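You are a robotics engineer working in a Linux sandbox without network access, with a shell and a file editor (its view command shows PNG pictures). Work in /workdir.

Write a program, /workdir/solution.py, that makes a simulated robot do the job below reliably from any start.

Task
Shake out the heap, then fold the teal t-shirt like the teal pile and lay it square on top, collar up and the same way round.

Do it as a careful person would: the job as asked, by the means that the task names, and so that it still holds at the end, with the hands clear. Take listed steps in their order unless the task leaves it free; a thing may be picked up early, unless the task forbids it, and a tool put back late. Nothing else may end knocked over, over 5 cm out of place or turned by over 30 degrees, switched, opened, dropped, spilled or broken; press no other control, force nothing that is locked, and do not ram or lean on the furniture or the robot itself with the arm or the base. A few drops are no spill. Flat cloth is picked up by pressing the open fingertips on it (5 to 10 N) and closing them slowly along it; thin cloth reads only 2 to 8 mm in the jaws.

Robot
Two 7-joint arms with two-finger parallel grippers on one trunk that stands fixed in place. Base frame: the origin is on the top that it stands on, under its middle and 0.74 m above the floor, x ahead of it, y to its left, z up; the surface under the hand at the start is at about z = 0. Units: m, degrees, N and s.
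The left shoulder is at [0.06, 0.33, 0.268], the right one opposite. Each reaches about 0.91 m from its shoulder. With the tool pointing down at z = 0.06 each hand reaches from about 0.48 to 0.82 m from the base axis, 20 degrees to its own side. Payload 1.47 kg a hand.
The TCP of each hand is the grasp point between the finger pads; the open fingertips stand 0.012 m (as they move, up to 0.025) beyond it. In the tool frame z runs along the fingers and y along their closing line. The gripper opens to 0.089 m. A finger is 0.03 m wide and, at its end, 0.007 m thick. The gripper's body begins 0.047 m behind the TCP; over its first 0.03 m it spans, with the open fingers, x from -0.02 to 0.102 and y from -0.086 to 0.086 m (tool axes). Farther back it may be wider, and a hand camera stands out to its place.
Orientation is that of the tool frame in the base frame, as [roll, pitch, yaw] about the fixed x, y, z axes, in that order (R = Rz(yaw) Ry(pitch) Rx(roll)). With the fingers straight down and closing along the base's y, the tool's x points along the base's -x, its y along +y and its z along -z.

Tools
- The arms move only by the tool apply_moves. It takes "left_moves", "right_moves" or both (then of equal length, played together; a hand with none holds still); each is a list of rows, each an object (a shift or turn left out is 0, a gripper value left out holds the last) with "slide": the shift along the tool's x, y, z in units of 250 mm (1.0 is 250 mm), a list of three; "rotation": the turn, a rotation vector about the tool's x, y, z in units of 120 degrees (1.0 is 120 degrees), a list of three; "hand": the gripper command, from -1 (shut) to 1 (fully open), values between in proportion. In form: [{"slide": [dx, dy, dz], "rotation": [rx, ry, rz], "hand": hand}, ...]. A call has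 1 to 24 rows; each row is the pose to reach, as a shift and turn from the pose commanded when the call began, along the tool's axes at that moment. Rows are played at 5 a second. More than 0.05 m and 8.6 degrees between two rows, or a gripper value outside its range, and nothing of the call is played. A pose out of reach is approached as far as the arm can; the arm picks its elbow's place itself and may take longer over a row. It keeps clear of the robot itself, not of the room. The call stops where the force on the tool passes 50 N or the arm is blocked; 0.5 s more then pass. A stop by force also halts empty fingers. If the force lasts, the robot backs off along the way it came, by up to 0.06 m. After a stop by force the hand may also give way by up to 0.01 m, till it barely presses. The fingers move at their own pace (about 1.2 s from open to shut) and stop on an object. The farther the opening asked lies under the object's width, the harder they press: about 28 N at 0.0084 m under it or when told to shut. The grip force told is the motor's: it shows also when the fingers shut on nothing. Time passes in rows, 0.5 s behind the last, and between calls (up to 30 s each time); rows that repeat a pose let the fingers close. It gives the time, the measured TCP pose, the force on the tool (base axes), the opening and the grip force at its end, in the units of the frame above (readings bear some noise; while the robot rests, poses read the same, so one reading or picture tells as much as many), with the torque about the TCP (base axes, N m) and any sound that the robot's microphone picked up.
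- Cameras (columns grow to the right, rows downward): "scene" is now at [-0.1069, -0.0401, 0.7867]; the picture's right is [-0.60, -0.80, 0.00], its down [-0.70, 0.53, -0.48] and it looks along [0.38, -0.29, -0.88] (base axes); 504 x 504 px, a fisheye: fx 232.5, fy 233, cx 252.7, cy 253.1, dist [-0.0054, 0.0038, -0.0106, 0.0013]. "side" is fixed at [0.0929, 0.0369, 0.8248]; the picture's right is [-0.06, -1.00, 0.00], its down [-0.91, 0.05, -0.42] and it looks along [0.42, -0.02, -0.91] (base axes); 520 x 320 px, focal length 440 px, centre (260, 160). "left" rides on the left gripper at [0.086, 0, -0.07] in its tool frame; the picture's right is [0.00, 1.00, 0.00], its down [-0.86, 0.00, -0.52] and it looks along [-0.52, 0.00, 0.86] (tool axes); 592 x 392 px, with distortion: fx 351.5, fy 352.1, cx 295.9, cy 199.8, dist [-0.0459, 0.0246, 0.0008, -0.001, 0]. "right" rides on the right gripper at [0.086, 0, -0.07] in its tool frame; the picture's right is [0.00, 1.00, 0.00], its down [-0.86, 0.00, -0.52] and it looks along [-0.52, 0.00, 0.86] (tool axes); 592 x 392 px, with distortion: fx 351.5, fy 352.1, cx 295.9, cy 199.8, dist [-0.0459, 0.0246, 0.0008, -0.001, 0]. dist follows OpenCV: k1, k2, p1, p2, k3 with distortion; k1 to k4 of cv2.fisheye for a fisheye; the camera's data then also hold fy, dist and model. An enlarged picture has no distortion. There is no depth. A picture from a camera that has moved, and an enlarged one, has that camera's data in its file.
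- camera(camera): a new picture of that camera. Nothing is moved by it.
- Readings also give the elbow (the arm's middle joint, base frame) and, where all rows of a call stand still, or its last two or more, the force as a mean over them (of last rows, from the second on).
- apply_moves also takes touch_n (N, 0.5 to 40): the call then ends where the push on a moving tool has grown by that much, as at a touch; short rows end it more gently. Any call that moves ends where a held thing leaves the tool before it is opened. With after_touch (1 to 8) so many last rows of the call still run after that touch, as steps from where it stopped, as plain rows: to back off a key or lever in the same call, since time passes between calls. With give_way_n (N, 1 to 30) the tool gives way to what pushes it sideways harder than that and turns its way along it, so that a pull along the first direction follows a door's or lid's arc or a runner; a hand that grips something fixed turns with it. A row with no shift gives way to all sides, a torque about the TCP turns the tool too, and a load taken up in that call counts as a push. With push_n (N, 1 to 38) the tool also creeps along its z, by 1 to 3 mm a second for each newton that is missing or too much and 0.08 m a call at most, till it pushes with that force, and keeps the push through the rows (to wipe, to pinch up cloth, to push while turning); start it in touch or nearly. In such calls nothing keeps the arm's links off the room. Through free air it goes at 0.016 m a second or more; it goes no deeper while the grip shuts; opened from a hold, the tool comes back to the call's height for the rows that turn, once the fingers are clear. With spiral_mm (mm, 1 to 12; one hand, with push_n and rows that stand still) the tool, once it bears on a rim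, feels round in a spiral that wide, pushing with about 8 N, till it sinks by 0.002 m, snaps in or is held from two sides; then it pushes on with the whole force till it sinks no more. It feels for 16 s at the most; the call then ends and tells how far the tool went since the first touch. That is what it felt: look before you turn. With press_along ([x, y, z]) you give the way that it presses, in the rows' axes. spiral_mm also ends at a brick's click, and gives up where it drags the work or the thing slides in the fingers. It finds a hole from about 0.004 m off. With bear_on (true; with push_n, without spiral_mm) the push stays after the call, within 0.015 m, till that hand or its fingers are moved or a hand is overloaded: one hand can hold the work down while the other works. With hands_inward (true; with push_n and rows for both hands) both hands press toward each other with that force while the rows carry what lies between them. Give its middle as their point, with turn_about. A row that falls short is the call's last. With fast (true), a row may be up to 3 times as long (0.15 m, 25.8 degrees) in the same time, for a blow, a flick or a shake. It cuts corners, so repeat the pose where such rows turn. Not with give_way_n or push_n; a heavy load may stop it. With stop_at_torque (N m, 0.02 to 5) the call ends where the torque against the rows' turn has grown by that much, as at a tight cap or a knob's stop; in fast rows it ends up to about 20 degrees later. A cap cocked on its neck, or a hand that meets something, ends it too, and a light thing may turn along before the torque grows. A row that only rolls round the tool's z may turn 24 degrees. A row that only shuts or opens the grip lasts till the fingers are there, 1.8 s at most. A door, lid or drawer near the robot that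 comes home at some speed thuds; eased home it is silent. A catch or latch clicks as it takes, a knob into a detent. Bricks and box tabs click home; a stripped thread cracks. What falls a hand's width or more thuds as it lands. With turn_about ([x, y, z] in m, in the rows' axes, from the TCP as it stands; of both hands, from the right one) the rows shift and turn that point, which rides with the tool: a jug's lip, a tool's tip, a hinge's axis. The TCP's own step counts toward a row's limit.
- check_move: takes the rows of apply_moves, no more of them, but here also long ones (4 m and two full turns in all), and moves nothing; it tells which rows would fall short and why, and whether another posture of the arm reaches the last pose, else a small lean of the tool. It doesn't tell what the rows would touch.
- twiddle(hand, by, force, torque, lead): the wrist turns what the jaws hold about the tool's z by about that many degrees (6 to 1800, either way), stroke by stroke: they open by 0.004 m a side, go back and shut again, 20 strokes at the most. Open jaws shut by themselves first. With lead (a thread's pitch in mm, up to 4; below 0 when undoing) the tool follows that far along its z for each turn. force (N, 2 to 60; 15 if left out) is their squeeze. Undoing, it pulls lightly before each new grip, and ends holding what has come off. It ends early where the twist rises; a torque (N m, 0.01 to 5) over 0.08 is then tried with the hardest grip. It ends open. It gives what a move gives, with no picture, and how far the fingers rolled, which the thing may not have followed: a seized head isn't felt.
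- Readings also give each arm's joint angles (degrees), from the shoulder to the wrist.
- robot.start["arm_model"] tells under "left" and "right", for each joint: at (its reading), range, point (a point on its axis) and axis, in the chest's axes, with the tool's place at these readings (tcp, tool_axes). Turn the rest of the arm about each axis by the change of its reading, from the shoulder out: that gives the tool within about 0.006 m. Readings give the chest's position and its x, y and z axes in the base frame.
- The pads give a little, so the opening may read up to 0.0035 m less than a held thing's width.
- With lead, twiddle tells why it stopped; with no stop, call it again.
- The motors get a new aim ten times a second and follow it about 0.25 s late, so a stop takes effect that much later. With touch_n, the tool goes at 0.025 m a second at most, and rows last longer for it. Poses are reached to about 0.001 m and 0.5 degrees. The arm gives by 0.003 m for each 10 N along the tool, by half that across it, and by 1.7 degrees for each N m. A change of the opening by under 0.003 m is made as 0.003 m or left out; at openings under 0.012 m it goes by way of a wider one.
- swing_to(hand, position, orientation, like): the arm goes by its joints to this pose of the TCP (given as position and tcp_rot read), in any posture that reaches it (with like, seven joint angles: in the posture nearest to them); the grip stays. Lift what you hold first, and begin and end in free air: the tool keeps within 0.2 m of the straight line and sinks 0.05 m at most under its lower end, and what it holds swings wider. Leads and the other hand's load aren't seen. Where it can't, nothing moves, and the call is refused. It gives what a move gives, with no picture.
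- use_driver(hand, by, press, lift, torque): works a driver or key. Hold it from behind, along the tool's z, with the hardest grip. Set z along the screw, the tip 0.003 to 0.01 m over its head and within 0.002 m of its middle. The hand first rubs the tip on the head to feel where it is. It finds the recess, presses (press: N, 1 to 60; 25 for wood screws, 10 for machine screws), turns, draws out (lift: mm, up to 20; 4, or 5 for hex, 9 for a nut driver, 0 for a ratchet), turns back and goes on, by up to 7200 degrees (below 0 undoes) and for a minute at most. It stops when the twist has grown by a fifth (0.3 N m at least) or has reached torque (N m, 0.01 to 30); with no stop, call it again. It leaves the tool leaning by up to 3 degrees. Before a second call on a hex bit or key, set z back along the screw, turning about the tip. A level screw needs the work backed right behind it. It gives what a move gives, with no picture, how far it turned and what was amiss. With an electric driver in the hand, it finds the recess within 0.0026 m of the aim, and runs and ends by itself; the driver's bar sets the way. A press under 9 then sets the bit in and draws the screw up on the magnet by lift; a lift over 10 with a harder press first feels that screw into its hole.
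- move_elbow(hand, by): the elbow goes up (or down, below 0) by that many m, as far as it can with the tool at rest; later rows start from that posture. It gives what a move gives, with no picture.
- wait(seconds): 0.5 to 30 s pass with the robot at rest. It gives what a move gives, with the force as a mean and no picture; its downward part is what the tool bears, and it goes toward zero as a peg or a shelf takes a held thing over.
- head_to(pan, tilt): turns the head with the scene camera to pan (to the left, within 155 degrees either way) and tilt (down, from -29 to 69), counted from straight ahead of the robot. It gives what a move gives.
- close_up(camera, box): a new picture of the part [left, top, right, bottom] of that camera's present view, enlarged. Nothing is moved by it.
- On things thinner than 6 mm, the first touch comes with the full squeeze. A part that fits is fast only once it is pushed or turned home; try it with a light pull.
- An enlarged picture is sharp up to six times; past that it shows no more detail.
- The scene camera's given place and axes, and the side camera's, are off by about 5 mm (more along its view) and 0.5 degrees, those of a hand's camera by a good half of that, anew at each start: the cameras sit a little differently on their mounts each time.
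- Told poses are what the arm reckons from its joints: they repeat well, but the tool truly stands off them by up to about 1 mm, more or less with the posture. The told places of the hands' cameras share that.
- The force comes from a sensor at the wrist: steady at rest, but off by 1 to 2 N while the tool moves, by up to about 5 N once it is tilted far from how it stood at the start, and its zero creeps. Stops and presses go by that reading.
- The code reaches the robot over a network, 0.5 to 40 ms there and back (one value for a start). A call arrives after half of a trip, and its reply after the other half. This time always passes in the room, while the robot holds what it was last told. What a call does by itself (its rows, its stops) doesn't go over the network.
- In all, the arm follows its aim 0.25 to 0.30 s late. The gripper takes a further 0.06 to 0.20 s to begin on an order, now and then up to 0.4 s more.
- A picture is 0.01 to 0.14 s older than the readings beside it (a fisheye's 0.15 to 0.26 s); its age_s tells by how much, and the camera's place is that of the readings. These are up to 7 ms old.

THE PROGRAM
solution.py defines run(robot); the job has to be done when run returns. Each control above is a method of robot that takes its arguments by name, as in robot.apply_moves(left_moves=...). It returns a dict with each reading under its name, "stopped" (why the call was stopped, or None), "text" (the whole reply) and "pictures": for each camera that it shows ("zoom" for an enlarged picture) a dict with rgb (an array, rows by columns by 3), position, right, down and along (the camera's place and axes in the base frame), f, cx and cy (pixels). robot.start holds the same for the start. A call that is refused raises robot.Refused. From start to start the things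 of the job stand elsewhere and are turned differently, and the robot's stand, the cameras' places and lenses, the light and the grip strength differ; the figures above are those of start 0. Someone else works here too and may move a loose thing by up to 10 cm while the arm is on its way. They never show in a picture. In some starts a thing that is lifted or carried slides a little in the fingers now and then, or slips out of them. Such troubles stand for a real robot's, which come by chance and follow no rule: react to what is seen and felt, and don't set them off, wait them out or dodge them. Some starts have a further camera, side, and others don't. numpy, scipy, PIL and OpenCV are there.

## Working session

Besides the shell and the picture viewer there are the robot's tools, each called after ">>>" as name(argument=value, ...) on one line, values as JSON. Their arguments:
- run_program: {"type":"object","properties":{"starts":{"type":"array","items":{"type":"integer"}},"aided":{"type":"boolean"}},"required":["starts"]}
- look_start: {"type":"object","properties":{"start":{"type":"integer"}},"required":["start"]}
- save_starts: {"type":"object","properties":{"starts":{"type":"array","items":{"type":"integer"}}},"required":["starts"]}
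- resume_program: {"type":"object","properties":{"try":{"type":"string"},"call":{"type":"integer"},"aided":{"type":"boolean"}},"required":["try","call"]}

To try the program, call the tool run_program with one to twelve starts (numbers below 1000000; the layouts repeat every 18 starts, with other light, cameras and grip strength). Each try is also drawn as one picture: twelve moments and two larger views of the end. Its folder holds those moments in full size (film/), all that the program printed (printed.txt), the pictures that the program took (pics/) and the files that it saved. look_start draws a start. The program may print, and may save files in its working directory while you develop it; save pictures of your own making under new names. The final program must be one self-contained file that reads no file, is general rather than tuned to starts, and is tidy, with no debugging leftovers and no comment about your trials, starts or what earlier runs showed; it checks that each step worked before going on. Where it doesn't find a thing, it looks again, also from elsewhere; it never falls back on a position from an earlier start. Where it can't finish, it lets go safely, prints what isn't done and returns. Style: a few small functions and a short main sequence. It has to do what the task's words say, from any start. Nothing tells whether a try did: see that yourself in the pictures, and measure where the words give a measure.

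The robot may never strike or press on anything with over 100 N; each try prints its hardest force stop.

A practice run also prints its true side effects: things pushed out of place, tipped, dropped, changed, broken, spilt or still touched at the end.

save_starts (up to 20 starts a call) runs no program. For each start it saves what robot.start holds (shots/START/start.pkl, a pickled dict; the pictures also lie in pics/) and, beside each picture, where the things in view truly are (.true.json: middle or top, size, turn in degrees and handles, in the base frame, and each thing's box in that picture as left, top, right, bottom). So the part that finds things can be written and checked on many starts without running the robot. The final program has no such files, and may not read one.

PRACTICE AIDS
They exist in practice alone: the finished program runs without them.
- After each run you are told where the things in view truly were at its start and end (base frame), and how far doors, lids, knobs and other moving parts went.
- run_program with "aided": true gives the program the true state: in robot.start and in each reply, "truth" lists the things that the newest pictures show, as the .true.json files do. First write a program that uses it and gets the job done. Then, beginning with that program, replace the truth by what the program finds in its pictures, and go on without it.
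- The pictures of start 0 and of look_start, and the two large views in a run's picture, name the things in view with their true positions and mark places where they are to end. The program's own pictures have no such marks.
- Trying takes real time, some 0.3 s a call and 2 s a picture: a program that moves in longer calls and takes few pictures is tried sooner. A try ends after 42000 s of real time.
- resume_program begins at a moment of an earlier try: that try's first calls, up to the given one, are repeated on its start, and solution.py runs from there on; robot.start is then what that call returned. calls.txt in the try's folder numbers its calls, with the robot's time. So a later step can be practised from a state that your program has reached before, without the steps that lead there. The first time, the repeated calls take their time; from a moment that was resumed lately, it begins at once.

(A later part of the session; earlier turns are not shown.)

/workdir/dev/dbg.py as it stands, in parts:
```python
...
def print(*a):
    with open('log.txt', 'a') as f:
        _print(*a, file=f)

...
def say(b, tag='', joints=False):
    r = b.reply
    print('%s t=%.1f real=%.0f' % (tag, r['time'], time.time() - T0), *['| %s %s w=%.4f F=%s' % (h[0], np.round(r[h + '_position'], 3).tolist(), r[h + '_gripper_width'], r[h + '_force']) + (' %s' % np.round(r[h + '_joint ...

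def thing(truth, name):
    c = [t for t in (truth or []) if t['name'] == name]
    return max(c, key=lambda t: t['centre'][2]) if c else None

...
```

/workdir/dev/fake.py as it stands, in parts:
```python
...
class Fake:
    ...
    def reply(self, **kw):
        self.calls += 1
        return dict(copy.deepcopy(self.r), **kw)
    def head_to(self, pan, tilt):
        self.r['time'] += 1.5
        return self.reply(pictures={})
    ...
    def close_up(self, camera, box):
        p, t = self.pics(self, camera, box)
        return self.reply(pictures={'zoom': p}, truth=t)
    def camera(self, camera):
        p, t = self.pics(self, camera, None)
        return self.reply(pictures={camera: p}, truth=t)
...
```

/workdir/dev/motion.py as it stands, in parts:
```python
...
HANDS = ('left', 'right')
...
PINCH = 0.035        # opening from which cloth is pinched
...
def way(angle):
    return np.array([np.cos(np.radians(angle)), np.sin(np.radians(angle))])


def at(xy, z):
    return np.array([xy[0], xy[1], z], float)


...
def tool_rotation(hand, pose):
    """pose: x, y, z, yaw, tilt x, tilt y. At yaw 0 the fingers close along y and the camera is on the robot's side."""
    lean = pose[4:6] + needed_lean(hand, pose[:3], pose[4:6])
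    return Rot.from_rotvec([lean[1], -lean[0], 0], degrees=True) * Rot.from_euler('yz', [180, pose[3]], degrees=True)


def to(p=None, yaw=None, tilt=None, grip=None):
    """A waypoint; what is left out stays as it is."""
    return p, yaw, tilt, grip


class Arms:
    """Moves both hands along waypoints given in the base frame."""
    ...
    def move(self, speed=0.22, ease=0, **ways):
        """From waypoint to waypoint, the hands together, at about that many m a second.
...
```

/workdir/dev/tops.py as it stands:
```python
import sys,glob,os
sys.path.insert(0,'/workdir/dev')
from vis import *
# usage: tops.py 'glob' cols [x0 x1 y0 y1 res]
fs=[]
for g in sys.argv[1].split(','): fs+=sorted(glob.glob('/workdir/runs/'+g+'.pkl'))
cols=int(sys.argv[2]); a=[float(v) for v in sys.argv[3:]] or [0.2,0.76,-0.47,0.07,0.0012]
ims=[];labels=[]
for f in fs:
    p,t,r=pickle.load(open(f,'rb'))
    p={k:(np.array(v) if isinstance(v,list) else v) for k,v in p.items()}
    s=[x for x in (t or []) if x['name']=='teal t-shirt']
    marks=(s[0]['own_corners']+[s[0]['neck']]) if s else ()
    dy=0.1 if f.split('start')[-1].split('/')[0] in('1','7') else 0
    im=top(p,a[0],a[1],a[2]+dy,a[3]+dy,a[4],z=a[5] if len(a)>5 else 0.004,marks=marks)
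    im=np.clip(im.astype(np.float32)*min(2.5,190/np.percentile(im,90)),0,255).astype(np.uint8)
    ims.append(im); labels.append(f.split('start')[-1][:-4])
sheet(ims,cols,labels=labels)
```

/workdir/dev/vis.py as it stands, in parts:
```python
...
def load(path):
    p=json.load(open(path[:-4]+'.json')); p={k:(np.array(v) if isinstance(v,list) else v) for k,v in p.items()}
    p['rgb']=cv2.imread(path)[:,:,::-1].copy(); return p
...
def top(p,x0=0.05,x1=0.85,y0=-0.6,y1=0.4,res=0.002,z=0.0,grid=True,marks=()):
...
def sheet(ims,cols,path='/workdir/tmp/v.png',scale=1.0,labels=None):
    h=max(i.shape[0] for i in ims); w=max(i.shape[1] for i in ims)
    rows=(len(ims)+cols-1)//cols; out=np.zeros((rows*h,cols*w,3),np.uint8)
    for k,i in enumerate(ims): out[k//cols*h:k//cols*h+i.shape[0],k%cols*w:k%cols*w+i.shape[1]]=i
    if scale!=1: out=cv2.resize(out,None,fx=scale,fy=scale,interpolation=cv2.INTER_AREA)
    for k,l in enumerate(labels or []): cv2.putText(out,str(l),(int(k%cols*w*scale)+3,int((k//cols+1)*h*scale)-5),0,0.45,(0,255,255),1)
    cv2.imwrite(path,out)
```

View /workdir/tmp/v.png

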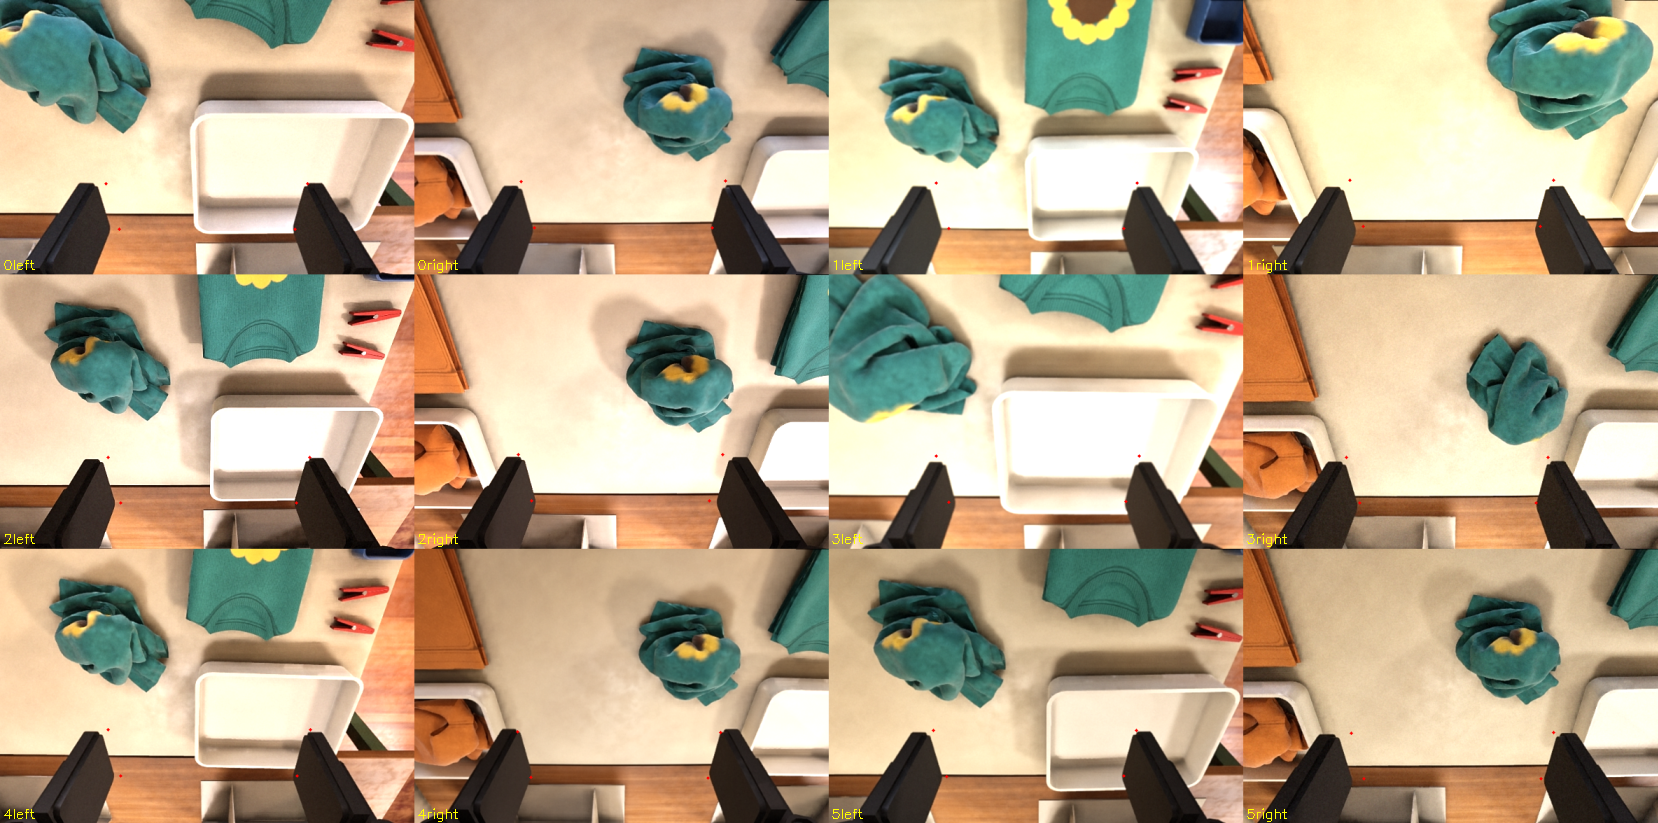

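```bash
cd /workdir && for r in 005_start28 005_start8; do grep -B4 -A2 "left the" runs/$r/printed.txt | cut -c1-220; done; tail -5 runs/008_start9/calls.txt | cut -c1-200; tail -8 runs/008_start9/log.txt | cut -c1-250; python - <<'E'
import pickle
st=pickle.load(open('/workdir/shots/0/start.pkl','rb'))
print(st['text'][:1500])
E
```

```text
stopped: stopped in row 1 (right hand): the force on the tool changed by as much as was asked; the commanded pose now lies on the row's line, as far along as the tool got
 t=9.2 real=40 | l [0.299, 0.5004, 0.3491] [179.7, -0.2, -0.7] w=0.0888 F=[0.3, 0.1, 0.0] | r [0.4503, -0.3296, 0.0241] [-179.8, -0.3, 1.3] w=0.0396 F=[-0.2, 0.1, 0.9]
 t=10.0 real=43 | l [0.299, 0.5004, 0.3491] [179.7, -0.2, -0.7] w=0.0888 F=[0.0, 0.3, 0.1] | r [0.4496, -0.3303, 0.0396] [179.8, 0.2, 0.9] w=0.0396 F=[0.1, 0.0, 0.0]
 t=10.8 real=47 | l [0.299, 0.5003, 0.3491] [179.7, -0.2, -0.7] w=0.0888 F=[-0.2, 0.2, 0.0] | r [0.4501, -0.33, 0.024] [-179.8, -0.1, 0.8] w=0.0401 F=[-4.3, -0.7, 8.3]
stopped: stopped in row 1 (right hand): the held thing left the tool; the commanded pose is now the measured one
 t=12.5 real=54 | l [0.299, 0.5004, 0.3491] [179.7, -0.2, -0.7] w=0.0888 F=[0.0, -0.1, -0.1] | r [0.4517, -0.3302, 0.0241] [180.0, 0.0, 1.1] w=0.0000 F=[-1.4, 0.2, 2.2]
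wall 11:23:05
stopped: stopped in row 1 (right hand): the force on the tool changed by as much as was asked; the commanded pose now lies on the row's line, as far along as the tool got
 t=8.9 real=39 | l [0.301, 0.5005, 0.3501] [-179.8, -0.2, -1.3] w=0.0888 F=[-0.1, -0.3, 0.2] | r [0.4498, -0.3298, 0.0244] [179.7, 0.0, 1.3] w=0.0397 F=[0.1, 0.3, 1.2]
 t=9.7 real=42 | l [0.301, 0.5006, 0.3501] [-179.8, -0.2, -1.3] w=0.0888 F=[-0.1, -0.3, 0.2] | r [0.4493, -0.3311, 0.0394] [-179.8, -0.1, 0.8] w=0.0397 F=[0.2, 0.3, 0.4]
 t=10.5 real=45 | l [0.301, 0.5005, 0.3501] [-179.8, -0.2, -1.3] w=0.0888 F=[-0.1, -0.3, 0.1] | r [0.4508, -0.3306, 0.024] [-179.9, 0.0, 0.7] w=0.0399 F=[-3.2, -0.7, 9.6]
stopped: stopped in row 1 (right hand): the held thing left the tool; the commanded pose is now the measured one
 t=12.0 real=52 | l [0.301, 0.5005, 0.3501] [-179.8, -0.2, -1.3] w=0.0888 F=[0.1, -0.3, 0.1] | r [0.4513, -0.3291, 0.0243] [-180.0, 0.1, 1.5] w=0.0000 F=[-0.8, 0.2, 3.3]
wall 11:22:09
21 53.5 s apply_moves
22 53.5 s close_up
23 56.6 s apply_moves
24 63.0 s apply_moves
25 64.3 s apply_moves
pinched t=38.0 real=1069 | l [0.262, -0.03, 0.027] w=0.0045 F=[0.4, -0.2, 7.0] | r [0.547, -0.046, 0.028] w=0.0051 F=[0.3, -0.3, 6.1]
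s03_hang2 t=44.6 real=1281 | l [0.36, -0.06, 0.531] w=0.0040 F=[-0.4, -0.1, -0.6] | r [0.36, -0.334, 0.53] w=0.0048 F=[0.1, 0.2, -0.3]
     {'centre': [0.363, -0.215, 0.319], 'top_z': 0.525, 'own_corners': [[0.369, -0.047, 0.496], [0.38, -0.341, 0.491], [0.383, -0.371, 0.217], [0.386, -0.056, 0.176]], 'lies_open': 0.13, 'neck': [0.365, -0.233, 0.126]}
s04_laid2 t=53.5 real=1447 | l [0.329, 0.361, 0.297] w=0.0352 F=[-0.2, -0.2, -0.5] | r [0.33, -0.54, 0.3] w=0.0347 F=[-0.1, 0.1, -0.5]
     {'centre': [0.492, -0.214, 0.005], 'top_z': 0.031, 'own_corners': [[0.692, -0.046, 0.002], [0.699, -0.343, 0.002], [0.418, -0.362, 0.008], [0.389, -0.037, 0.001]], 'lies_open': 0.87, 'neck': [0.297, -0.234, 0.002]}
length 0.3993200809021701 hem 0.2970824801296772
pinched t=63.0 real=1775 | l [0.379, -0.051, 0.028] w=0.0064 F=[0.6, -2.7, 6.1] | r [0.405, -0.356, 0.029] w=0.0067 F=[-0.6, 1.9, 6.7]
TROUBLE stopped in row 3 (right hand): the held thing left the tool; the commanded pose is now the measured one
time: 0.0
left_position: [0.4493, 0.1116, 0.2817]
left_tcp_rot: [-180.0, 0.0, 180.0]
left_force: [0.0, 0.0, 0.0]
left_ft_torque: [0.0, 0.0, 0.0]
left_gripper_width: 0.0888
left_gripper_force: 0.1
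left_joint angles: [27.2, -6.1, 2.0, 114.8, 0.2, 71.3, -150.9]
left_elbow: [0.078, 0.3189, 0.5651]
right_position: [0.3525, -0.171, 0.3416]
right_tcp_rot: [-180.0, 0.0, -180.0]
right_force: [0.0, 0.0, 0.0]
right_ft_torque: [0.0, 0.0, 0.0]
right_gripper_width: 0.0888
right_gripper_force: 0.1
right_joint angles: [62.3, -31.9, -24.8, 124.5, -12.9, 85.2, -137.9]
right_elbow: [0.0259, -0.442, 0.542]
chest position: [0.0001, -0.0002, 0.268]
chest axes: [[1.0, 0.0, 0.0], [0.0, 1.0, 0.0], [0.0, 0.0, 1.0]]
head pan, tilt: [-37.1, 61.5]
```

```bash
cd /workdir
cat > dev/look.py <<'E'
PARK = {'left': np.array([0.33, 0.42, 0.30]), 'right': np.array([0.33, -0.54, 0.30])}
FAST = 0.62


def keep(b, tag, r, cam):
    p = r['pictures'][cam]
    pickle.dump((p, r.get('truth'), {k: v for k, v in b.reply.items() if k != 'pictures'}), open(tag + '.pkl', 'wb'))
    say(b, tag, True)


def run(robot):
    b = Arms(robot)
    s = thing(robot.start['truth'], 'teal t-shirt')
    pile = thing(robot.start['truth'], 'folded teal t-shirt')
    b.move(FAST, left=to(PARK['left'], 180), right=to(PARK['right']))
    b.reply = robot.head_to(pan=-8, tilt=58)
    keep(b, 'a_head', robot.close_up(camera='scene', box=[150, 150, 354, 354]), 'zoom')
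    keep(b, 'a_wide', robot.close_up(camera='scene', box=[125, 150, 365, 345]), 'zoom')
    for h in HANDS:
        keep(b, 'a_' + h, robot.camera(camera=h), h)
    pc, hc = np.array(pile['centre'][:2]), np.array(s['centre'][:2])
    def view(tag, xy, height, yaw=180, lean=22):
        out = way(yaw + 180)
        pose = np.r_[0.4, 0, 0.3, yaw, out * lean]
        offset = tool_rotation('left', pose).apply([0.086, 0, -0.07])
        b.move(FAST, left=to(at(xy, height) - offset, yaw, out * lean))
        keep(b, tag, robot.camera(camera='left'), 'left')
    view('b_pile1', pc + [0.0, 0.14], 0.46)
    view('b_pile2', pc, 0.46)
    view('c_heap', hc, 0.48)
    view('c_heap2', hc, 0.48, 130)
    c = np.array(s['own_corners'])[:, :2]
    A, B = (c[2], c[3]) if c[2, 1] > c[3, 1] else (c[3], c[2])
    b.move(FAST, left=to(at(A + [0.0, 0.03], 0.27), 205, (0, 0), PINCH), right=to(at(B + [0, -0.05], 0.27), -5, grip=PINCH))
    b.move(FAST, left=to(at(A, 0.17)), right=to(at(B, 0.17)))
    for h in HANDS:
        keep(b, 'd_' + h, robot.camera(camera=h), h)
E
cat dev/motion.py dev/dbg.py dev/look.py > solution.py && python - <<'E'
import sys,os; sys.path[:0]=['/workdir/dev','/workdir']
os.chdir('/workdir/tmp')
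import fake, solution
for s in (0,1,6,8): 
    f=fake.Fake(s); solution.run(f); print(s,f.r['time'])
E
```

```text
0 10.700000000000001
1 10.5
6 10.700000000000001
8 10.700000000000001
```

>>> run_program(starts=[0,1,2,3,4,5,6,7,8,9,10,11], aided=true)

```text
start 0: the program ran to its end; ended at 13 s after 19 calls; force stops 0; side effects: none; picture: runs/013_start0/film.png
truly, at the start (base frame, m): teal t-shirt middle [0.441, -0.067, 0.032], its own corners (two of the hem, then the upper outer ends) [[0.445, -0.146, 0.001], [0.436, -0.074, 0.001], [0.539, -0.018, 0.001], [0.364, -0.122, 0.001]], the middle of its top edge [0.463, 0.017, 0.005], 21% lying open; folded teal t-shirt middle [0.304, 0.184, 0.031], turned -110.0 degrees; folded teal t-shirt middle [0.303, 0.191, 0.01], turned -113.0 degrees; laundry tray middle [0.619, 0.245, 0.03], turned -90.0 degrees; storm peg middle [0.42, 0.37, 0.008], turned -100.0 degrees; storm peg middle [0.36, 0.37, 0.008], turned -82.0 degrees; peg tin middle [0.25, 0.37, 0.02], turned -90.0 degrees
truly, at the end (base frame, m): teal t-shirt middle [0.441, -0.067, 0.032], its own corners (two of the hem, then the upper outer ends) [[0.445, -0.146, 0.001], [0.436, -0.074, 0.001], [0.539, -0.018, 0.001], [0.364, -0.122, 0.001]], the middle of its top edge [0.463, 0.017, 0.005], 21% lying open; laundry tray middle [0.619, 0.245, 0.03], turned -90.0 degrees; folded teal t-shirt middle [0.304, 0.184, 0.031], turned -110.0 degrees; folded teal t-shirt middle [0.303, 0.191, 0.01], turned -113.0 degrees; storm peg middle [0.42, 0.37, 0.008], turned -100.0 degrees

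start 1: the program ran to its end; ended at 15 s after 19 calls; force stops 0; side effects: none; picture: runs/013_start1/film.png
truly, at the start (base frame, m): teal t-shirt middle [0.441, 0.033, 0.032], its own corners (two of the hem, then the upper outer ends) [[0.445, -0.046, 0.001], [0.436, 0.026, 0.001], [0.539, 0.082, 0.001], [0.364, -0.022, 0.001]], the middle of its top edge [0.463, 0.117, 0.005], 21% lying open; folded teal t-shirt middle [0.319, 0.274, 0.031], turned -91.0 degrees; folded teal t-shirt middle [0.318, 0.276, 0.01], turned -93.0 degrees; storm peg middle [0.36, 0.47, 0.008], turned -82.0 degrees; storm peg middle [0.42, 0.47, 0.008], turned -100.0 degrees; peg tin middle [0.25, 0.47, 0.02], turned -90.0 degrees; laundry tray middle [0.597, 0.339, 0.03], turned -88.0 degrees
truly, at the end (base frame, m): teal t-shirt middle [0.441, 0.033, 0.032], its own corners (two of the hem, then the upper outer ends) [[0.445, -0.046, 0.001], [0.436, 0.026, 0.001], [0.539, 0.082, 0.001], [0.364, -0.022, 0.001]], the middle of its top edge [0.463, 0.117, 0.005], 21% lying open; laundry tray middle [0.597, 0.339, 0.03], turned -88.0 degrees; folded teal t-shirt middle [0.319, 0.274, 0.031], turned -91.0 degrees; folded teal t-shirt middle [0.318, 0.276, 0.01], turned -93.0 degrees; storm peg middle [0.42, 0.47, 0.008], turned -100.0 degrees

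start 2: the program ran to its end; ended at 12 s after 19 calls; force stops 0; side effects: none; picture: runs/013_start2/film.png
truly, at the start (base frame, m): teal t-shirt middle [0.441, -0.067, 0.032], its own corners (two of the hem, then the upper outer ends) [[0.445, -0.146, 0.001], [0.436, -0.074, 0.001], [0.539, -0.018, 0.001], [0.364, -0.122, 0.001]], the middle of its top edge [0.463, 0.017, 0.005], 21% lying open; folded teal t-shirt middle [0.328, 0.176, 0.031], turned -85.0 degrees; folded teal t-shirt middle [0.328, 0.182, 0.01], turned -87.0 degrees; storm peg middle [0.36, 0.37, 0.008], turned -82.0 degrees; storm peg middle [0.42, 0.37, 0.008], turned -100.0 degrees; laundry tray middle [0.62, 0.26, 0.03], turned -90.0 degrees
truly, at the end (base frame, m): teal t-shirt middle [0.441, -0.067, 0.032], its own corners (two of the hem, then the upper outer ends) [[0.445, -0.146, 0.001], [0.436, -0.074, 0.001], [0.539, -0.018, 0.001], [0.364, -0.122, 0.001]], the middle of its top edge [0.463, 0.017, 0.005], 21% lying open; folded teal t-shirt middle [0.328, 0.176, 0.031], turned -85.0 degrees; laundry tray middle [0.62, 0.26, 0.03], turned -90.0 degrees; folded teal t-shirt middle [0.328, 0.182, 0.01], turned -87.0 degrees; storm peg middle [0.42, 0.37, 0.008], turned -100.0 degrees

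start 3: the program ran to its end; ended at 14 s after 19 calls; force stops 0; side effects: none; picture: runs/013_start3/film.png
truly, at the start (base frame, m): teal t-shirt middle [0.459, -0.073, 0.032], its own corners (two of the hem, then the upper outer ends) [[0.455, 0.006, 0.001], [0.464, -0.066, 0.001], [0.361, -0.123, 0.001], [0.536, -0.018, 0.001]], the middle of its top edge [0.437, -0.157, 0.005], 20% lying open; folded teal t-shirt middle [0.306, 0.182, 0.031], turned -103.0 degrees; folded teal t-shirt middle [0.304, 0.184, 0.01], turned -105.0 degrees; laundry tray middle [0.61, 0.212, 0.03], turned -91.0 degrees; storm peg middle [0.42, 0.37, 0.008], turned -100.0 degrees; storm peg middle [0.36, 0.37, 0.008], turned -82.0 degrees; peg tin middle [0.25, 0.37, 0.02], turned -90.0 degrees
truly, at the end (base frame, m): teal t-shirt middle [0.459, -0.073, 0.032], its own corners (two of the hem, then the upper outer ends) [[0.455, 0.006, 0.001], [0.464, -0.066, 0.001], [0.361, -0.123, 0.001], [0.536, -0.018, 0.001]], the middle of its top edge [0.437, -0.157, 0.005], 20% lying open; laundry tray middle [0.61, 0.212, 0.03], turned -91.0 degrees; folded teal t-shirt middle [0.306, 0.182, 0.031], turned -103.0 degrees; folded teal t-shirt middle [0.304, 0.184, 0.01], turned -105.0 degrees; storm peg middle [0.42, 0.37, 0.008], turned -100.0 degrees

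start 4: the program ran to its end; ended at 12 s after 19 calls; force stops 0; side effects: none; picture: runs/013_start4/film.png
truly, at the start (base frame, m): teal t-shirt middle [0.441, -0.067, 0.032], its own corners (two of the hem, then the upper outer ends) [[0.445, -0.146, 0.001], [0.436, -0.074, 0.001], [0.539, -0.018, 0.001], [0.364, -0.122, 0.001]], the middle of its top edge [0.463, 0.017, 0.005], 21% lying open; folded teal t-shirt middle [0.325, 0.172, 0.031], turned -97.0 degrees; folded teal t-shirt middle [0.323, 0.169, 0.01], turned -100.0 degrees; laundry tray middle [0.61, 0.237, 0.03], turned -92.0 degrees; storm peg middle [0.36, 0.37, 0.008], turned -82.0 degrees; storm peg middle [0.42, 0.37, 0.008], turned -100.0 degrees
truly, at the end (base frame, m): teal t-shirt middle [0.441, -0.067, 0.032], its own corners (two of the hem, then the upper outer ends) [[0.445, -0.146, 0.001], [0.436, -0.074, 0.001], [0.539, -0.018, 0.001], [0.364, -0.122, 0.001]], the middle of its top edge [0.463, 0.017, 0.005], 21% lying open; laundry tray middle [0.61, 0.237, 0.03], turned -92.0 degrees; folded teal t-shirt middle [0.325, 0.172, 0.031], turned -97.0 degrees; folded teal t-shirt middle [0.323, 0.169, 0.01], turned -100.0 degrees; storm peg middle [0.42, 0.37, 0.008], turned -100.0 degrees

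start 5: the program ran to its end; ended at 13 s after 19 calls; force stops 0; side effects: none; picture: runs/013_start5/film.png
truly, at the start (base frame, m): teal t-shirt middle [0.441, -0.067, 0.032], its own corners (two of the hem, then the upper outer ends) [[0.445, -0.146, 0.001], [0.436, -0.074, 0.001], [0.539, -0.018, 0.001], [0.364, -0.122, 0.001]], the middle of its top edge [0.463, 0.017, 0.005], 21% lying open; folded teal t-shirt middle [0.288, 0.194, 0.031], turned -97.0 degrees; folded teal t-shirt middle [0.287, 0.191, 0.01], turned -100.0 degrees; laundry tray middle [0.61, 0.256, 0.03], turned -89.0 degrees; storm peg middle [0.36, 0.37, 0.008], turned -82.0 degrees; storm peg middle [0.42, 0.37, 0.008], turned -100.0 degrees; peg tin middle [0.25, 0.37, 0.02], turned -90.0 degrees
truly, at the end (base frame, m): teal t-shirt middle [0.441, -0.067, 0.032], its own corners (two of the hem, then the upper outer ends) [[0.445, -0.146, 0.001], [0.436, -0.074, 0.001], [0.539, -0.018, 0.001], [0.364, -0.122, 0.001]], the middle of its top edge [0.463, 0.017, 0.005], 21% lying open; laundry tray middle [0.61, 0.256, 0.03], turned -89.0 degrees; folded teal t-shirt middle [0.288, 0.194, 0.031], turned -97.0 degrees; folded teal t-shirt middle [0.287, 0.191, 0.01], turned -100.0 degrees; storm peg middle [0.42, 0.37, 0.008], turned -100.0 degrees

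start 6: the program ran to its end; ended at 14 s after 19 calls; force stops 0; side effects: none; picture: runs/013_start6/film.png
truly, at the start (base frame, m): teal t-shirt middle [0.391, -0.017, 0.032], its own corners (two of the hem, then the upper outer ends) [[0.395, -0.096, 0.001], [0.386, -0.024, 0.001], [0.489, 0.032, 0.001], [0.314, -0.072, 0.001]], the middle of its top edge [0.413, 0.067, 0.005], 21% lying open; folded teal t-shirt middle [0.293, 0.237, 0.031], turned -76.0 degrees; folded teal t-shirt middle [0.292, 0.246, 0.01], turned -78.0 degrees; laundry tray middle [0.57, 0.31, 0.03], turned -90.0 degrees; storm peg middle [0.37, 0.42, 0.008], turned -100.0 degrees; storm peg middle [0.31, 0.42, 0.008], turned -82.0 degrees
truly, at the end (base frame, m): teal t-shirt middle [0.391, -0.017, 0.032], its own corners (two of the hem, then the upper outer ends) [[0.395, -0.096, 0.001], [0.386, -0.024, 0.001], [0.489, 0.032, 0.001], [0.314, -0.072, 0.001]], the middle of its top edge [0.413, 0.067, 0.005], 21% lying open; folded teal t-shirt middle [0.293, 0.237, 0.031], turned -76.0 degrees; laundry tray middle [0.57, 0.31, 0.03], turned -90.0 degrees; folded teal t-shirt middle [0.292, 0.246, 0.01], turned -78.0 degrees; storm peg middle [0.37, 0.42, 0.008], turned -100.0 degrees

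start 7: the program ran to its end; ended at 13 s after 19 calls; force stops 0; side effects: none; picture: runs/013_start7/film.png
truly, at the start (base frame, m): teal t-shirt middle [0.441, 0.033, 0.032], its own corners (two of the hem, then the upper outer ends) [[0.445, -0.046, 0.001], [0.436, 0.026, 0.001], [0.539, 0.082, 0.001], [0.364, -0.022, 0.001]], the middle of its top edge [0.463, 0.117, 0.005], 21% lying open; folded teal t-shirt middle [0.284, 0.28, 0.031], turned -94.0 degrees; folded teal t-shirt middle [0.283, 0.279, 0.01], turned -97.0 degrees; storm peg middle [0.36, 0.47, 0.008], turned -82.0 degrees; peg tin middle [0.25, 0.47, 0.02], turned -90.0 degrees
truly, at the end (base frame, m): teal t-shirt middle [0.441, 0.033, 0.032], its own corners (two of the hem, then the upper outer ends) [[0.445, -0.046, 0.001], [0.436, 0.026, 0.001], [0.539, 0.082, 0.001], [0.364, -0.022, 0.001]], the middle of its top edge [0.463, 0.117, 0.005], 21% lying open; laundry tray middle [0.6, 0.337, 0.03], turned -88.0 degrees; folded teal t-shirt middle [0.284, 0.28, 0.031], turned -94.0 degrees; folded teal t-shirt middle [0.283, 0.279, 0.01], turned -97.0 degrees; storm peg middle [0.42, 0.47, 0.008], turned -100.0 degrees

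start 8: the program ran to its end; ended at 14 s after 19 calls; force stops 0; side effects: none; picture: runs/013_start8/film.png
truly, at the start (base frame, m): teal t-shirt middle [0.441, -0.067, 0.032], its own corners (two of the hem, then the upper outer ends) [[0.445, -0.146, 0.001], [0.436, -0.074, 0.001], [0.539, -0.018, 0.001], [0.364, -0.122, 0.001]], the middle of its top edge [0.463, 0.017, 0.005], 21% lying open; folded teal t-shirt middle [0.302, 0.167, 0.031], turned -69.0 degrees; folded teal t-shirt middle [0.3, 0.171, 0.01], turned -71.0 degrees; laundry tray middle [0.603, 0.247, 0.03], turned -93.0 degrees; folded orange shorts middle [0.329, -0.624, 0.024], turned -89.0 degrees; storm peg middle [0.36, 0.37, 0.008], turned -82.0 degrees; storm peg middle [0.42, 0.37, 0.008], turned -100.0 degrees; folded orange shorts middle [0.309, -0.627, 0.008], turned -91.0 degrees
truly, at the end (base frame, m): teal t-shirt middle [0.441, -0.067, 0.032], its own corners (two of the hem, then the upper outer ends) [[0.445, -0.146, 0.001], [0.436, -0.074, 0.001], [0.539, -0.018, 0.001], [0.364, -0.122, 0.001]], the middle of its top edge [0.463, 0.017, 0.005], 21% lying open; laundry tray middle [0.603, 0.247, 0.03], turned -93.0 degrees; folded teal t-shirt middle [0.302, 0.167, 0.031], turned -69.0 degrees; folded teal t-shirt middle [0.3, 0.171, 0.01], turned -71.0 degrees; storm peg middle [0.42, 0.37, 0.008], turned -100.0 degrees

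start 9: the program ran to its end; ended at 14 s after 19 calls; force stops 0; side effects: none; picture: runs/013_start9/film.png
truly, at the start (base frame, m): teal t-shirt middle [0.441, -0.067, 0.032], its own corners (two of the hem, then the upper outer ends) [[0.445, -0.146, 0.001], [0.436, -0.074, 0.001], [0.539, -0.018, 0.001], [0.364, -0.122, 0.001]], the middle of its top edge [0.463, 0.017, 0.005], 21% lying open; folded teal t-shirt middle [0.326, 0.198, 0.031], turned -89.0 degrees; folded teal t-shirt middle [0.325, 0.201, 0.01], turned -92.0 degrees; laundry tray middle [0.593, 0.233, 0.03], turned -88.0 degrees; storm peg middle [0.36, 0.37, 0.008], turned -82.0 degrees; storm peg middle [0.42, 0.37, 0.008], turned -100.0 degrees; peg tin middle [0.25, 0.37, 0.02], turned -90.0 degrees
truly, at the end (base frame, m): teal t-shirt middle [0.441, -0.067, 0.032], its own corners (two of the hem, then the upper outer ends) [[0.445, -0.146, 0.001], [0.436, -0.074, 0.001], [0.539, -0.018, 0.001], [0.364, -0.122, 0.001]], the middle of its top edge [0.463, 0.017, 0.005], 21% lying open; laundry tray middle [0.593, 0.233, 0.03], turned -88.0 degrees; folded teal t-shirt middle [0.326, 0.198, 0.031], turned -89.0 degrees; folded teal t-shirt middle [0.325, 0.201, 0.01], turned -92.0 degrees; storm peg middle [0.42, 0.37, 0.008], turned -100.0 degrees

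start 10: the program ran to its end; ended at 14 s after 19 calls; force stops 0; side effects: none; picture: runs/013_start10/film.png
truly, at the start (base frame, m): teal t-shirt middle [0.441, -0.067, 0.032], its own corners (two of the hem, then the upper outer ends) [[0.445, -0.146, 0.001], [0.436, -0.074, 0.001], [0.539, -0.018, 0.001], [0.364, -0.122, 0.001]], the middle of its top edge [0.463, 0.017, 0.005], 21% lying open; folded teal t-shirt middle [0.344, 0.176, 0.031], turned -83.0 degrees; folded teal t-shirt middle [0.344, 0.184, 0.01], turned -85.0 degrees; laundry tray middle [0.615, 0.244, 0.03], turned -91.0 degrees; storm peg middle [0.42, 0.37, 0.008], turned -100.0 degrees; storm peg middle [0.36, 0.37, 0.008], turned -82.0 degrees; orange shorts middle [0.613, -0.6, 0.038], its own corners (two of the hem, then the upper outer ends) [[0.568, -0.589, 0.005], [0.577, -0.719, 0.005], [0.681, -0.718, 0.01], [0.707, -0.57, 0.006]], the middle of its top edge [0.634, -0.675, 0.005], 18% lying open; peg tin middle [0.25, 0.37, 0.02], turned -90.0 degrees; laundry tray middle [0.62, -0.62, 0.03], turned -90.0 degrees; folded orange shorts middle [0.329, -0.624, 0.024], turned -89.0 degrees; folded orange shorts middle [0.309, -0.627, 0.008], turned -91.0 degrees
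truly, at the end (base frame, m): teal t-shirt middle [0.441, -0.067, 0.032], its own corners (two of the hem, then the upper outer ends) [[0.445, -0.146, 0.001], [0.436, -0.074, 0.001], [0.539, -0.018, 0.001], [0.364, -0.122, 0.001]], the middle of its top edge [0.463, 0.017, 0.005], 21% lying open; folded teal t-shirt middle [0.344, 0.176, 0.031], turned -83.0 degrees; laundry tray middle [0.615, 0.244, 0.03], turned -91.0 degrees; folded teal t-shirt middle [0.344, 0.184, 0.01], turned -85.0 degrees; storm peg middle [0.42, 0.37, 0.008], turned -100.0 degrees

start 11: the program ran to its end; ended at 12 s after 19 calls; force stops 0; side effects: none; picture: runs/013_start11/film.png
truly, at the start (base frame, m): teal t-shirt middle [0.459, -0.073, 0.032], its own corners (two of the hem, then the upper outer ends) [[0.455, 0.006, 0.001], [0.464, -0.066, 0.001], [0.361, -0.123, 0.001], [0.536, -0.018, 0.001]], the middle of its top edge [0.437, -0.157, 0.005], 20% lying open; folded teal t-shirt middle [0.324, 0.196, 0.031], turned -103.0 degrees; folded teal t-shirt middle [0.323, 0.197, 0.01], turned -106.0 degrees; laundry tray middle [0.607, 0.254, 0.03], turned -89.0 degrees; storm peg middle [0.42, 0.37, 0.008], turned -100.0 degrees; storm peg middle [0.36, 0.37, 0.008], turned -82.0 degrees; peg tin middle [0.25, 0.37, 0.02], turned -90.0 degrees
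truly, at the end (base frame, m): teal t-shirt middle [0.459, -0.073, 0.032], its own corners (two of the hem, then the upper outer ends) [[0.455, 0.006, 0.001], [0.464, -0.066, 0.001], [0.361, -0.123, 0.001], [0.536, -0.018, 0.001]], the middle of its top edge [0.437, -0.157, 0.005], 20% lying open; laundry tray middle [0.607, 0.254, 0.03], turned -89.0 degrees; folded teal t-shirt middle [0.324, 0.196, 0.031], turned -103.0 degrees; folded teal t-shirt middle [0.323, 0.197, 0.01], turned -106.0 degrees; storm peg middle [0.42, 0.37, 0.008], turned -100.0 degrees
```

```bash
cd /workdir && python - <<'E'
import sys; sys.path.insert(0,'dev')
from vis import *
ims=[];lab=[]
for s in (0,3,6):
    for t in ('a_wide','a_left','a_right','b_pile1','b_pile2','c_heap','d_left','d_right'):
        p,tr,r=pickle.load(open(f'runs/013_start{s}/{t}.pkl','rb'))
        ims.append(cv2.resize(p['rgb'][:,:,::-1],(592,392))); lab.append(f'{s} {t}')
        if s==0: print(t,p['rgb'].shape,p['f'])
sheet(ims,4,scale=0.62,labels=lab)
E
cut -c1-200 runs/013_start0/log.txt
```

```text
a_wide (504, 504, 3) 408.6
a_left (392, 592, 3) 351.5
a_right (392, 592, 3) 351.5
b_pile1 (392, 592, 3) 351.5
b_pile2 (392, 592, 3) 351.5
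c_heap (392, 592, 3) 351.5
d_left (392, 592, 3) 351.5
d_right (392, 592, 3) 351.5
a_head t=4.6 real=16 | l [0.33, 0.42, 0.301] w=0.0888 F=[0.1, 0.0, -0.3] [-18, -38, 0, 138, 0, 80, -18] | r [0.33, -0.539, 0.3] w=0.0888 F=[0.5, -0.2, 0.5] [51, -67, -51, 126, -48, 104, -169]
a_wide t=4.6 real=18 | l [0.33, 0.42, 0.301] w=0.0888 F=[0.1, 0.0, -0.3] [-18, -38, 0, 138, 0, 80, -18] | r [0.33, -0.539, 0.3] w=0.0888 F=[0.5, -0.2, 0.5] [51, -67, -51, 126, -48, 104, -169]
a_left t=4.6 real=19 | l [0.33, 0.42, 0.301] w=0.0888 F=[0.1, 0.0, -0.3] [-18, -38, 0, 138, 0, 80, -18] | r [0.33, -0.539, 0.3] w=0.0888 F=[0.5, -0.2, 0.5] [51, -67, -51, 126, -48, 104, -169]
a_right t=4.6 real=21 | l [0.33, 0.42, 0.301] w=0.0888 F=[0.1, 0.0, -0.3] [-18, -38, 0, 138, 0, 80, -18] | r [0.33, -0.539, 0.3] w=0.0888 F=[0.5, -0.2, 0.5] [51, -67, -51, 126, -48, 104, -169]
b_pile1 t=5.6 real=27 | l [0.25, 0.324, 0.363] w=0.0888 F=[-0.2, 0.3, 0.2] [-15, -56, 9, 135, 6, 101, -9] | r [0.33, -0.539, 0.3] w=0.0888 F=[0.0, 0.1, 0.3] [51, -67, -51, 126, -48, 104, -169]
b_pile2 t=6.6 real=32 | l [0.251, 0.184, 0.364] w=0.0888 F=[0.0, 0.3, 0.1] [-11, -69, 28, 138, 21, 92, 8] | r [0.33, -0.539, 0.3] w=0.0888 F=[-0.3, 0.1, 0.1] [51, -67, -51, 126, -48, 104, -169]
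c_heap t=7.8 real=38 | l [0.386, -0.067, 0.384] w=0.0888 F=[0.7, 0.2, 0.3] [-44, -44, 71, 99, 31, 77, 27] | r [0.33, -0.539, 0.3] w=0.0888 F=[0.2, 0.3, 0.2] [51, -67, -51, 126, -48, 104, -169]
c_heap2 t=9.2 real=45 | l [0.408, -0.026, 0.382] w=0.0888 F=[-0.3, -0.3, 0.1] [-24, -28, 55, 112, 33, 65, -28] | r [0.33, -0.539, 0.3] w=0.0888 F=[-0.2, 0.2, 0.2] [51, -67, -51, 126, -48, 104, -169]
d_left t=12.9 real=58 | l [0.54, -0.018, 0.171] w=0.0352 F=[-0.1, 0.0, -0.1] [-97, -46, 113, 88, 44, 74, 36] | r [0.363, -0.121, 0.171] w=0.0348 F=[0.1, 0.2, 0.4] [82, -22, -45, 142, -18, 55, -126]
d_right t=12.9 real=59 | l [0.54, -0.018, 0.171] w=0.0352 F=[-0.1, 0.0, -0.1] [-97, -46, 113, 88, 44, 74, 36] | r [0.363, -0.121, 0.171] w=0.0348 F=[0.1, 0.2, 0.4] [82, -22, -45, 142, -18, 55, -126]
```

View /workdir/tmp/v.png

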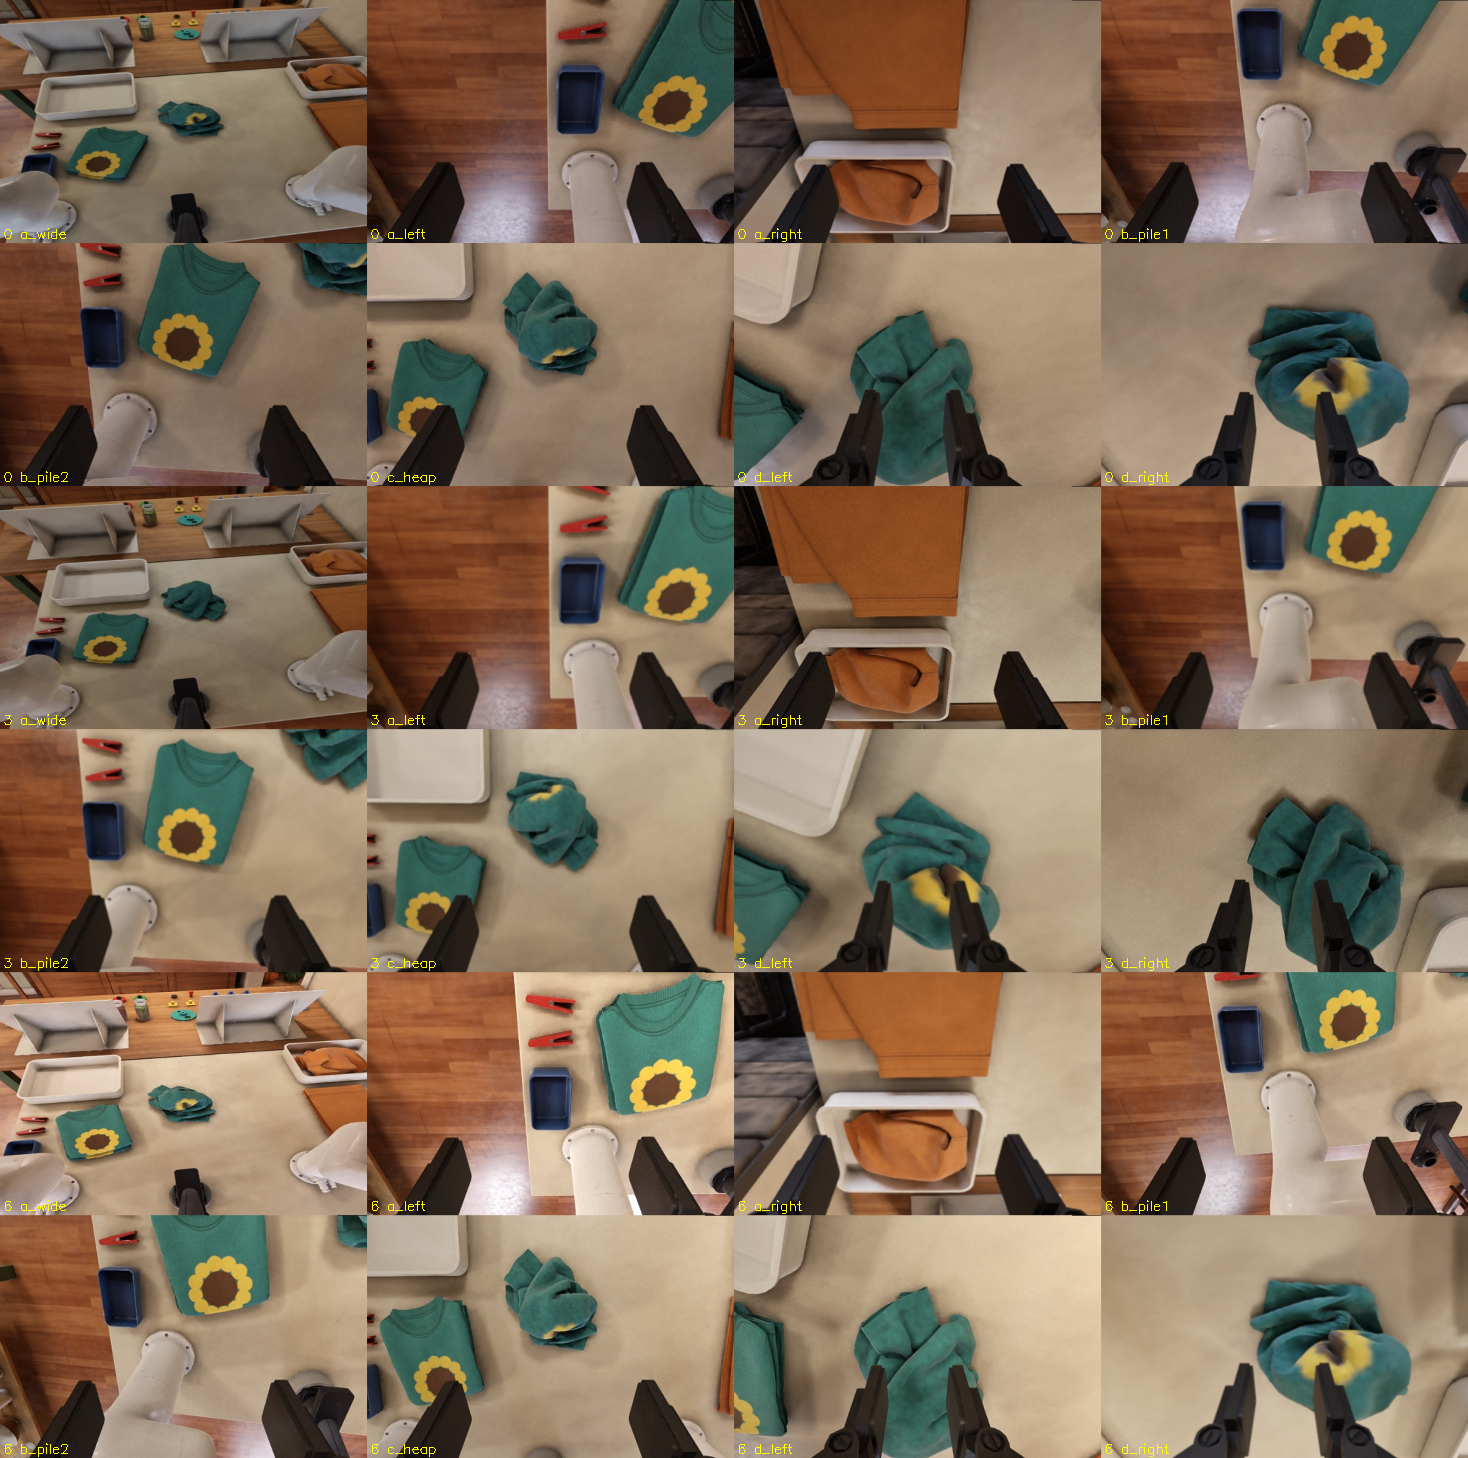

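```bash
cd /workdir && python dev/tops.py '013_start0/c_heap,013_start0/c_heap2,013_start0/d_left,013_start0/d_right,013_start3/c_heap,013_start3/c_heap2,013_start3/d_left,013_start3/d_right' 4 0.28 0.62 -0.22 0.08 0.0008 0.006
```

```text
(no output)
```

View /workdir/tmp/v.png

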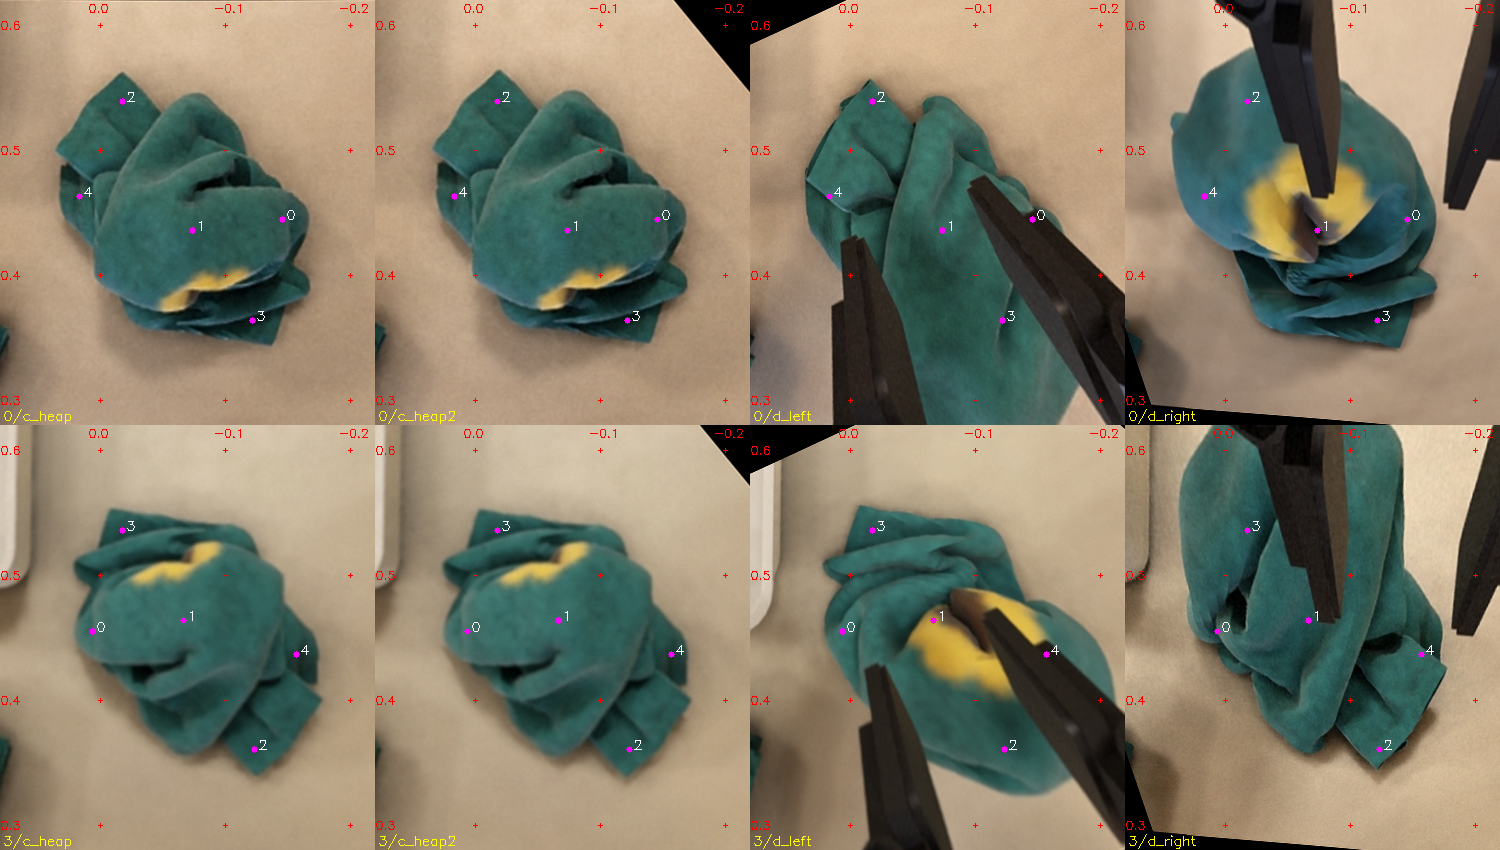

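```bash
cd /workdir && python - <<'E'
import sys; sys.path.insert(0,'dev')
from vis import *
ims=[];lab=[]
for s in (0,1,3,6,8,10):
    p,tr,r=pickle.load(open(f'runs/013_start{s}/a_head.pkl','rb'))
    p={k:(np.array(v) if isinstance(v,list) else v) for k,v in p.items()}
    im=top(p,0.05,0.85,-0.62,0.5,0.002,grid=False)
    g=np.log(cv2.GaussianBlur(im.astype(np.float32),(0,0),1.2)+8)
    e=np.hypot(cv2.Sobel(g,-1,1,0),cv2.Sobel(g,-1,0,1)).max(2)/8
    ims+=[top(p,0.05,0.85,-0.62,0.5,0.002),np.dstack([(e>0.015)*120,(e>0.025)*255,(e>0.04)*255]).astype(np.uint8)]; lab+=[s,'']
sheet(ims,4,scale=0.72,labels=lab)
E
```

```text
(no output)
```

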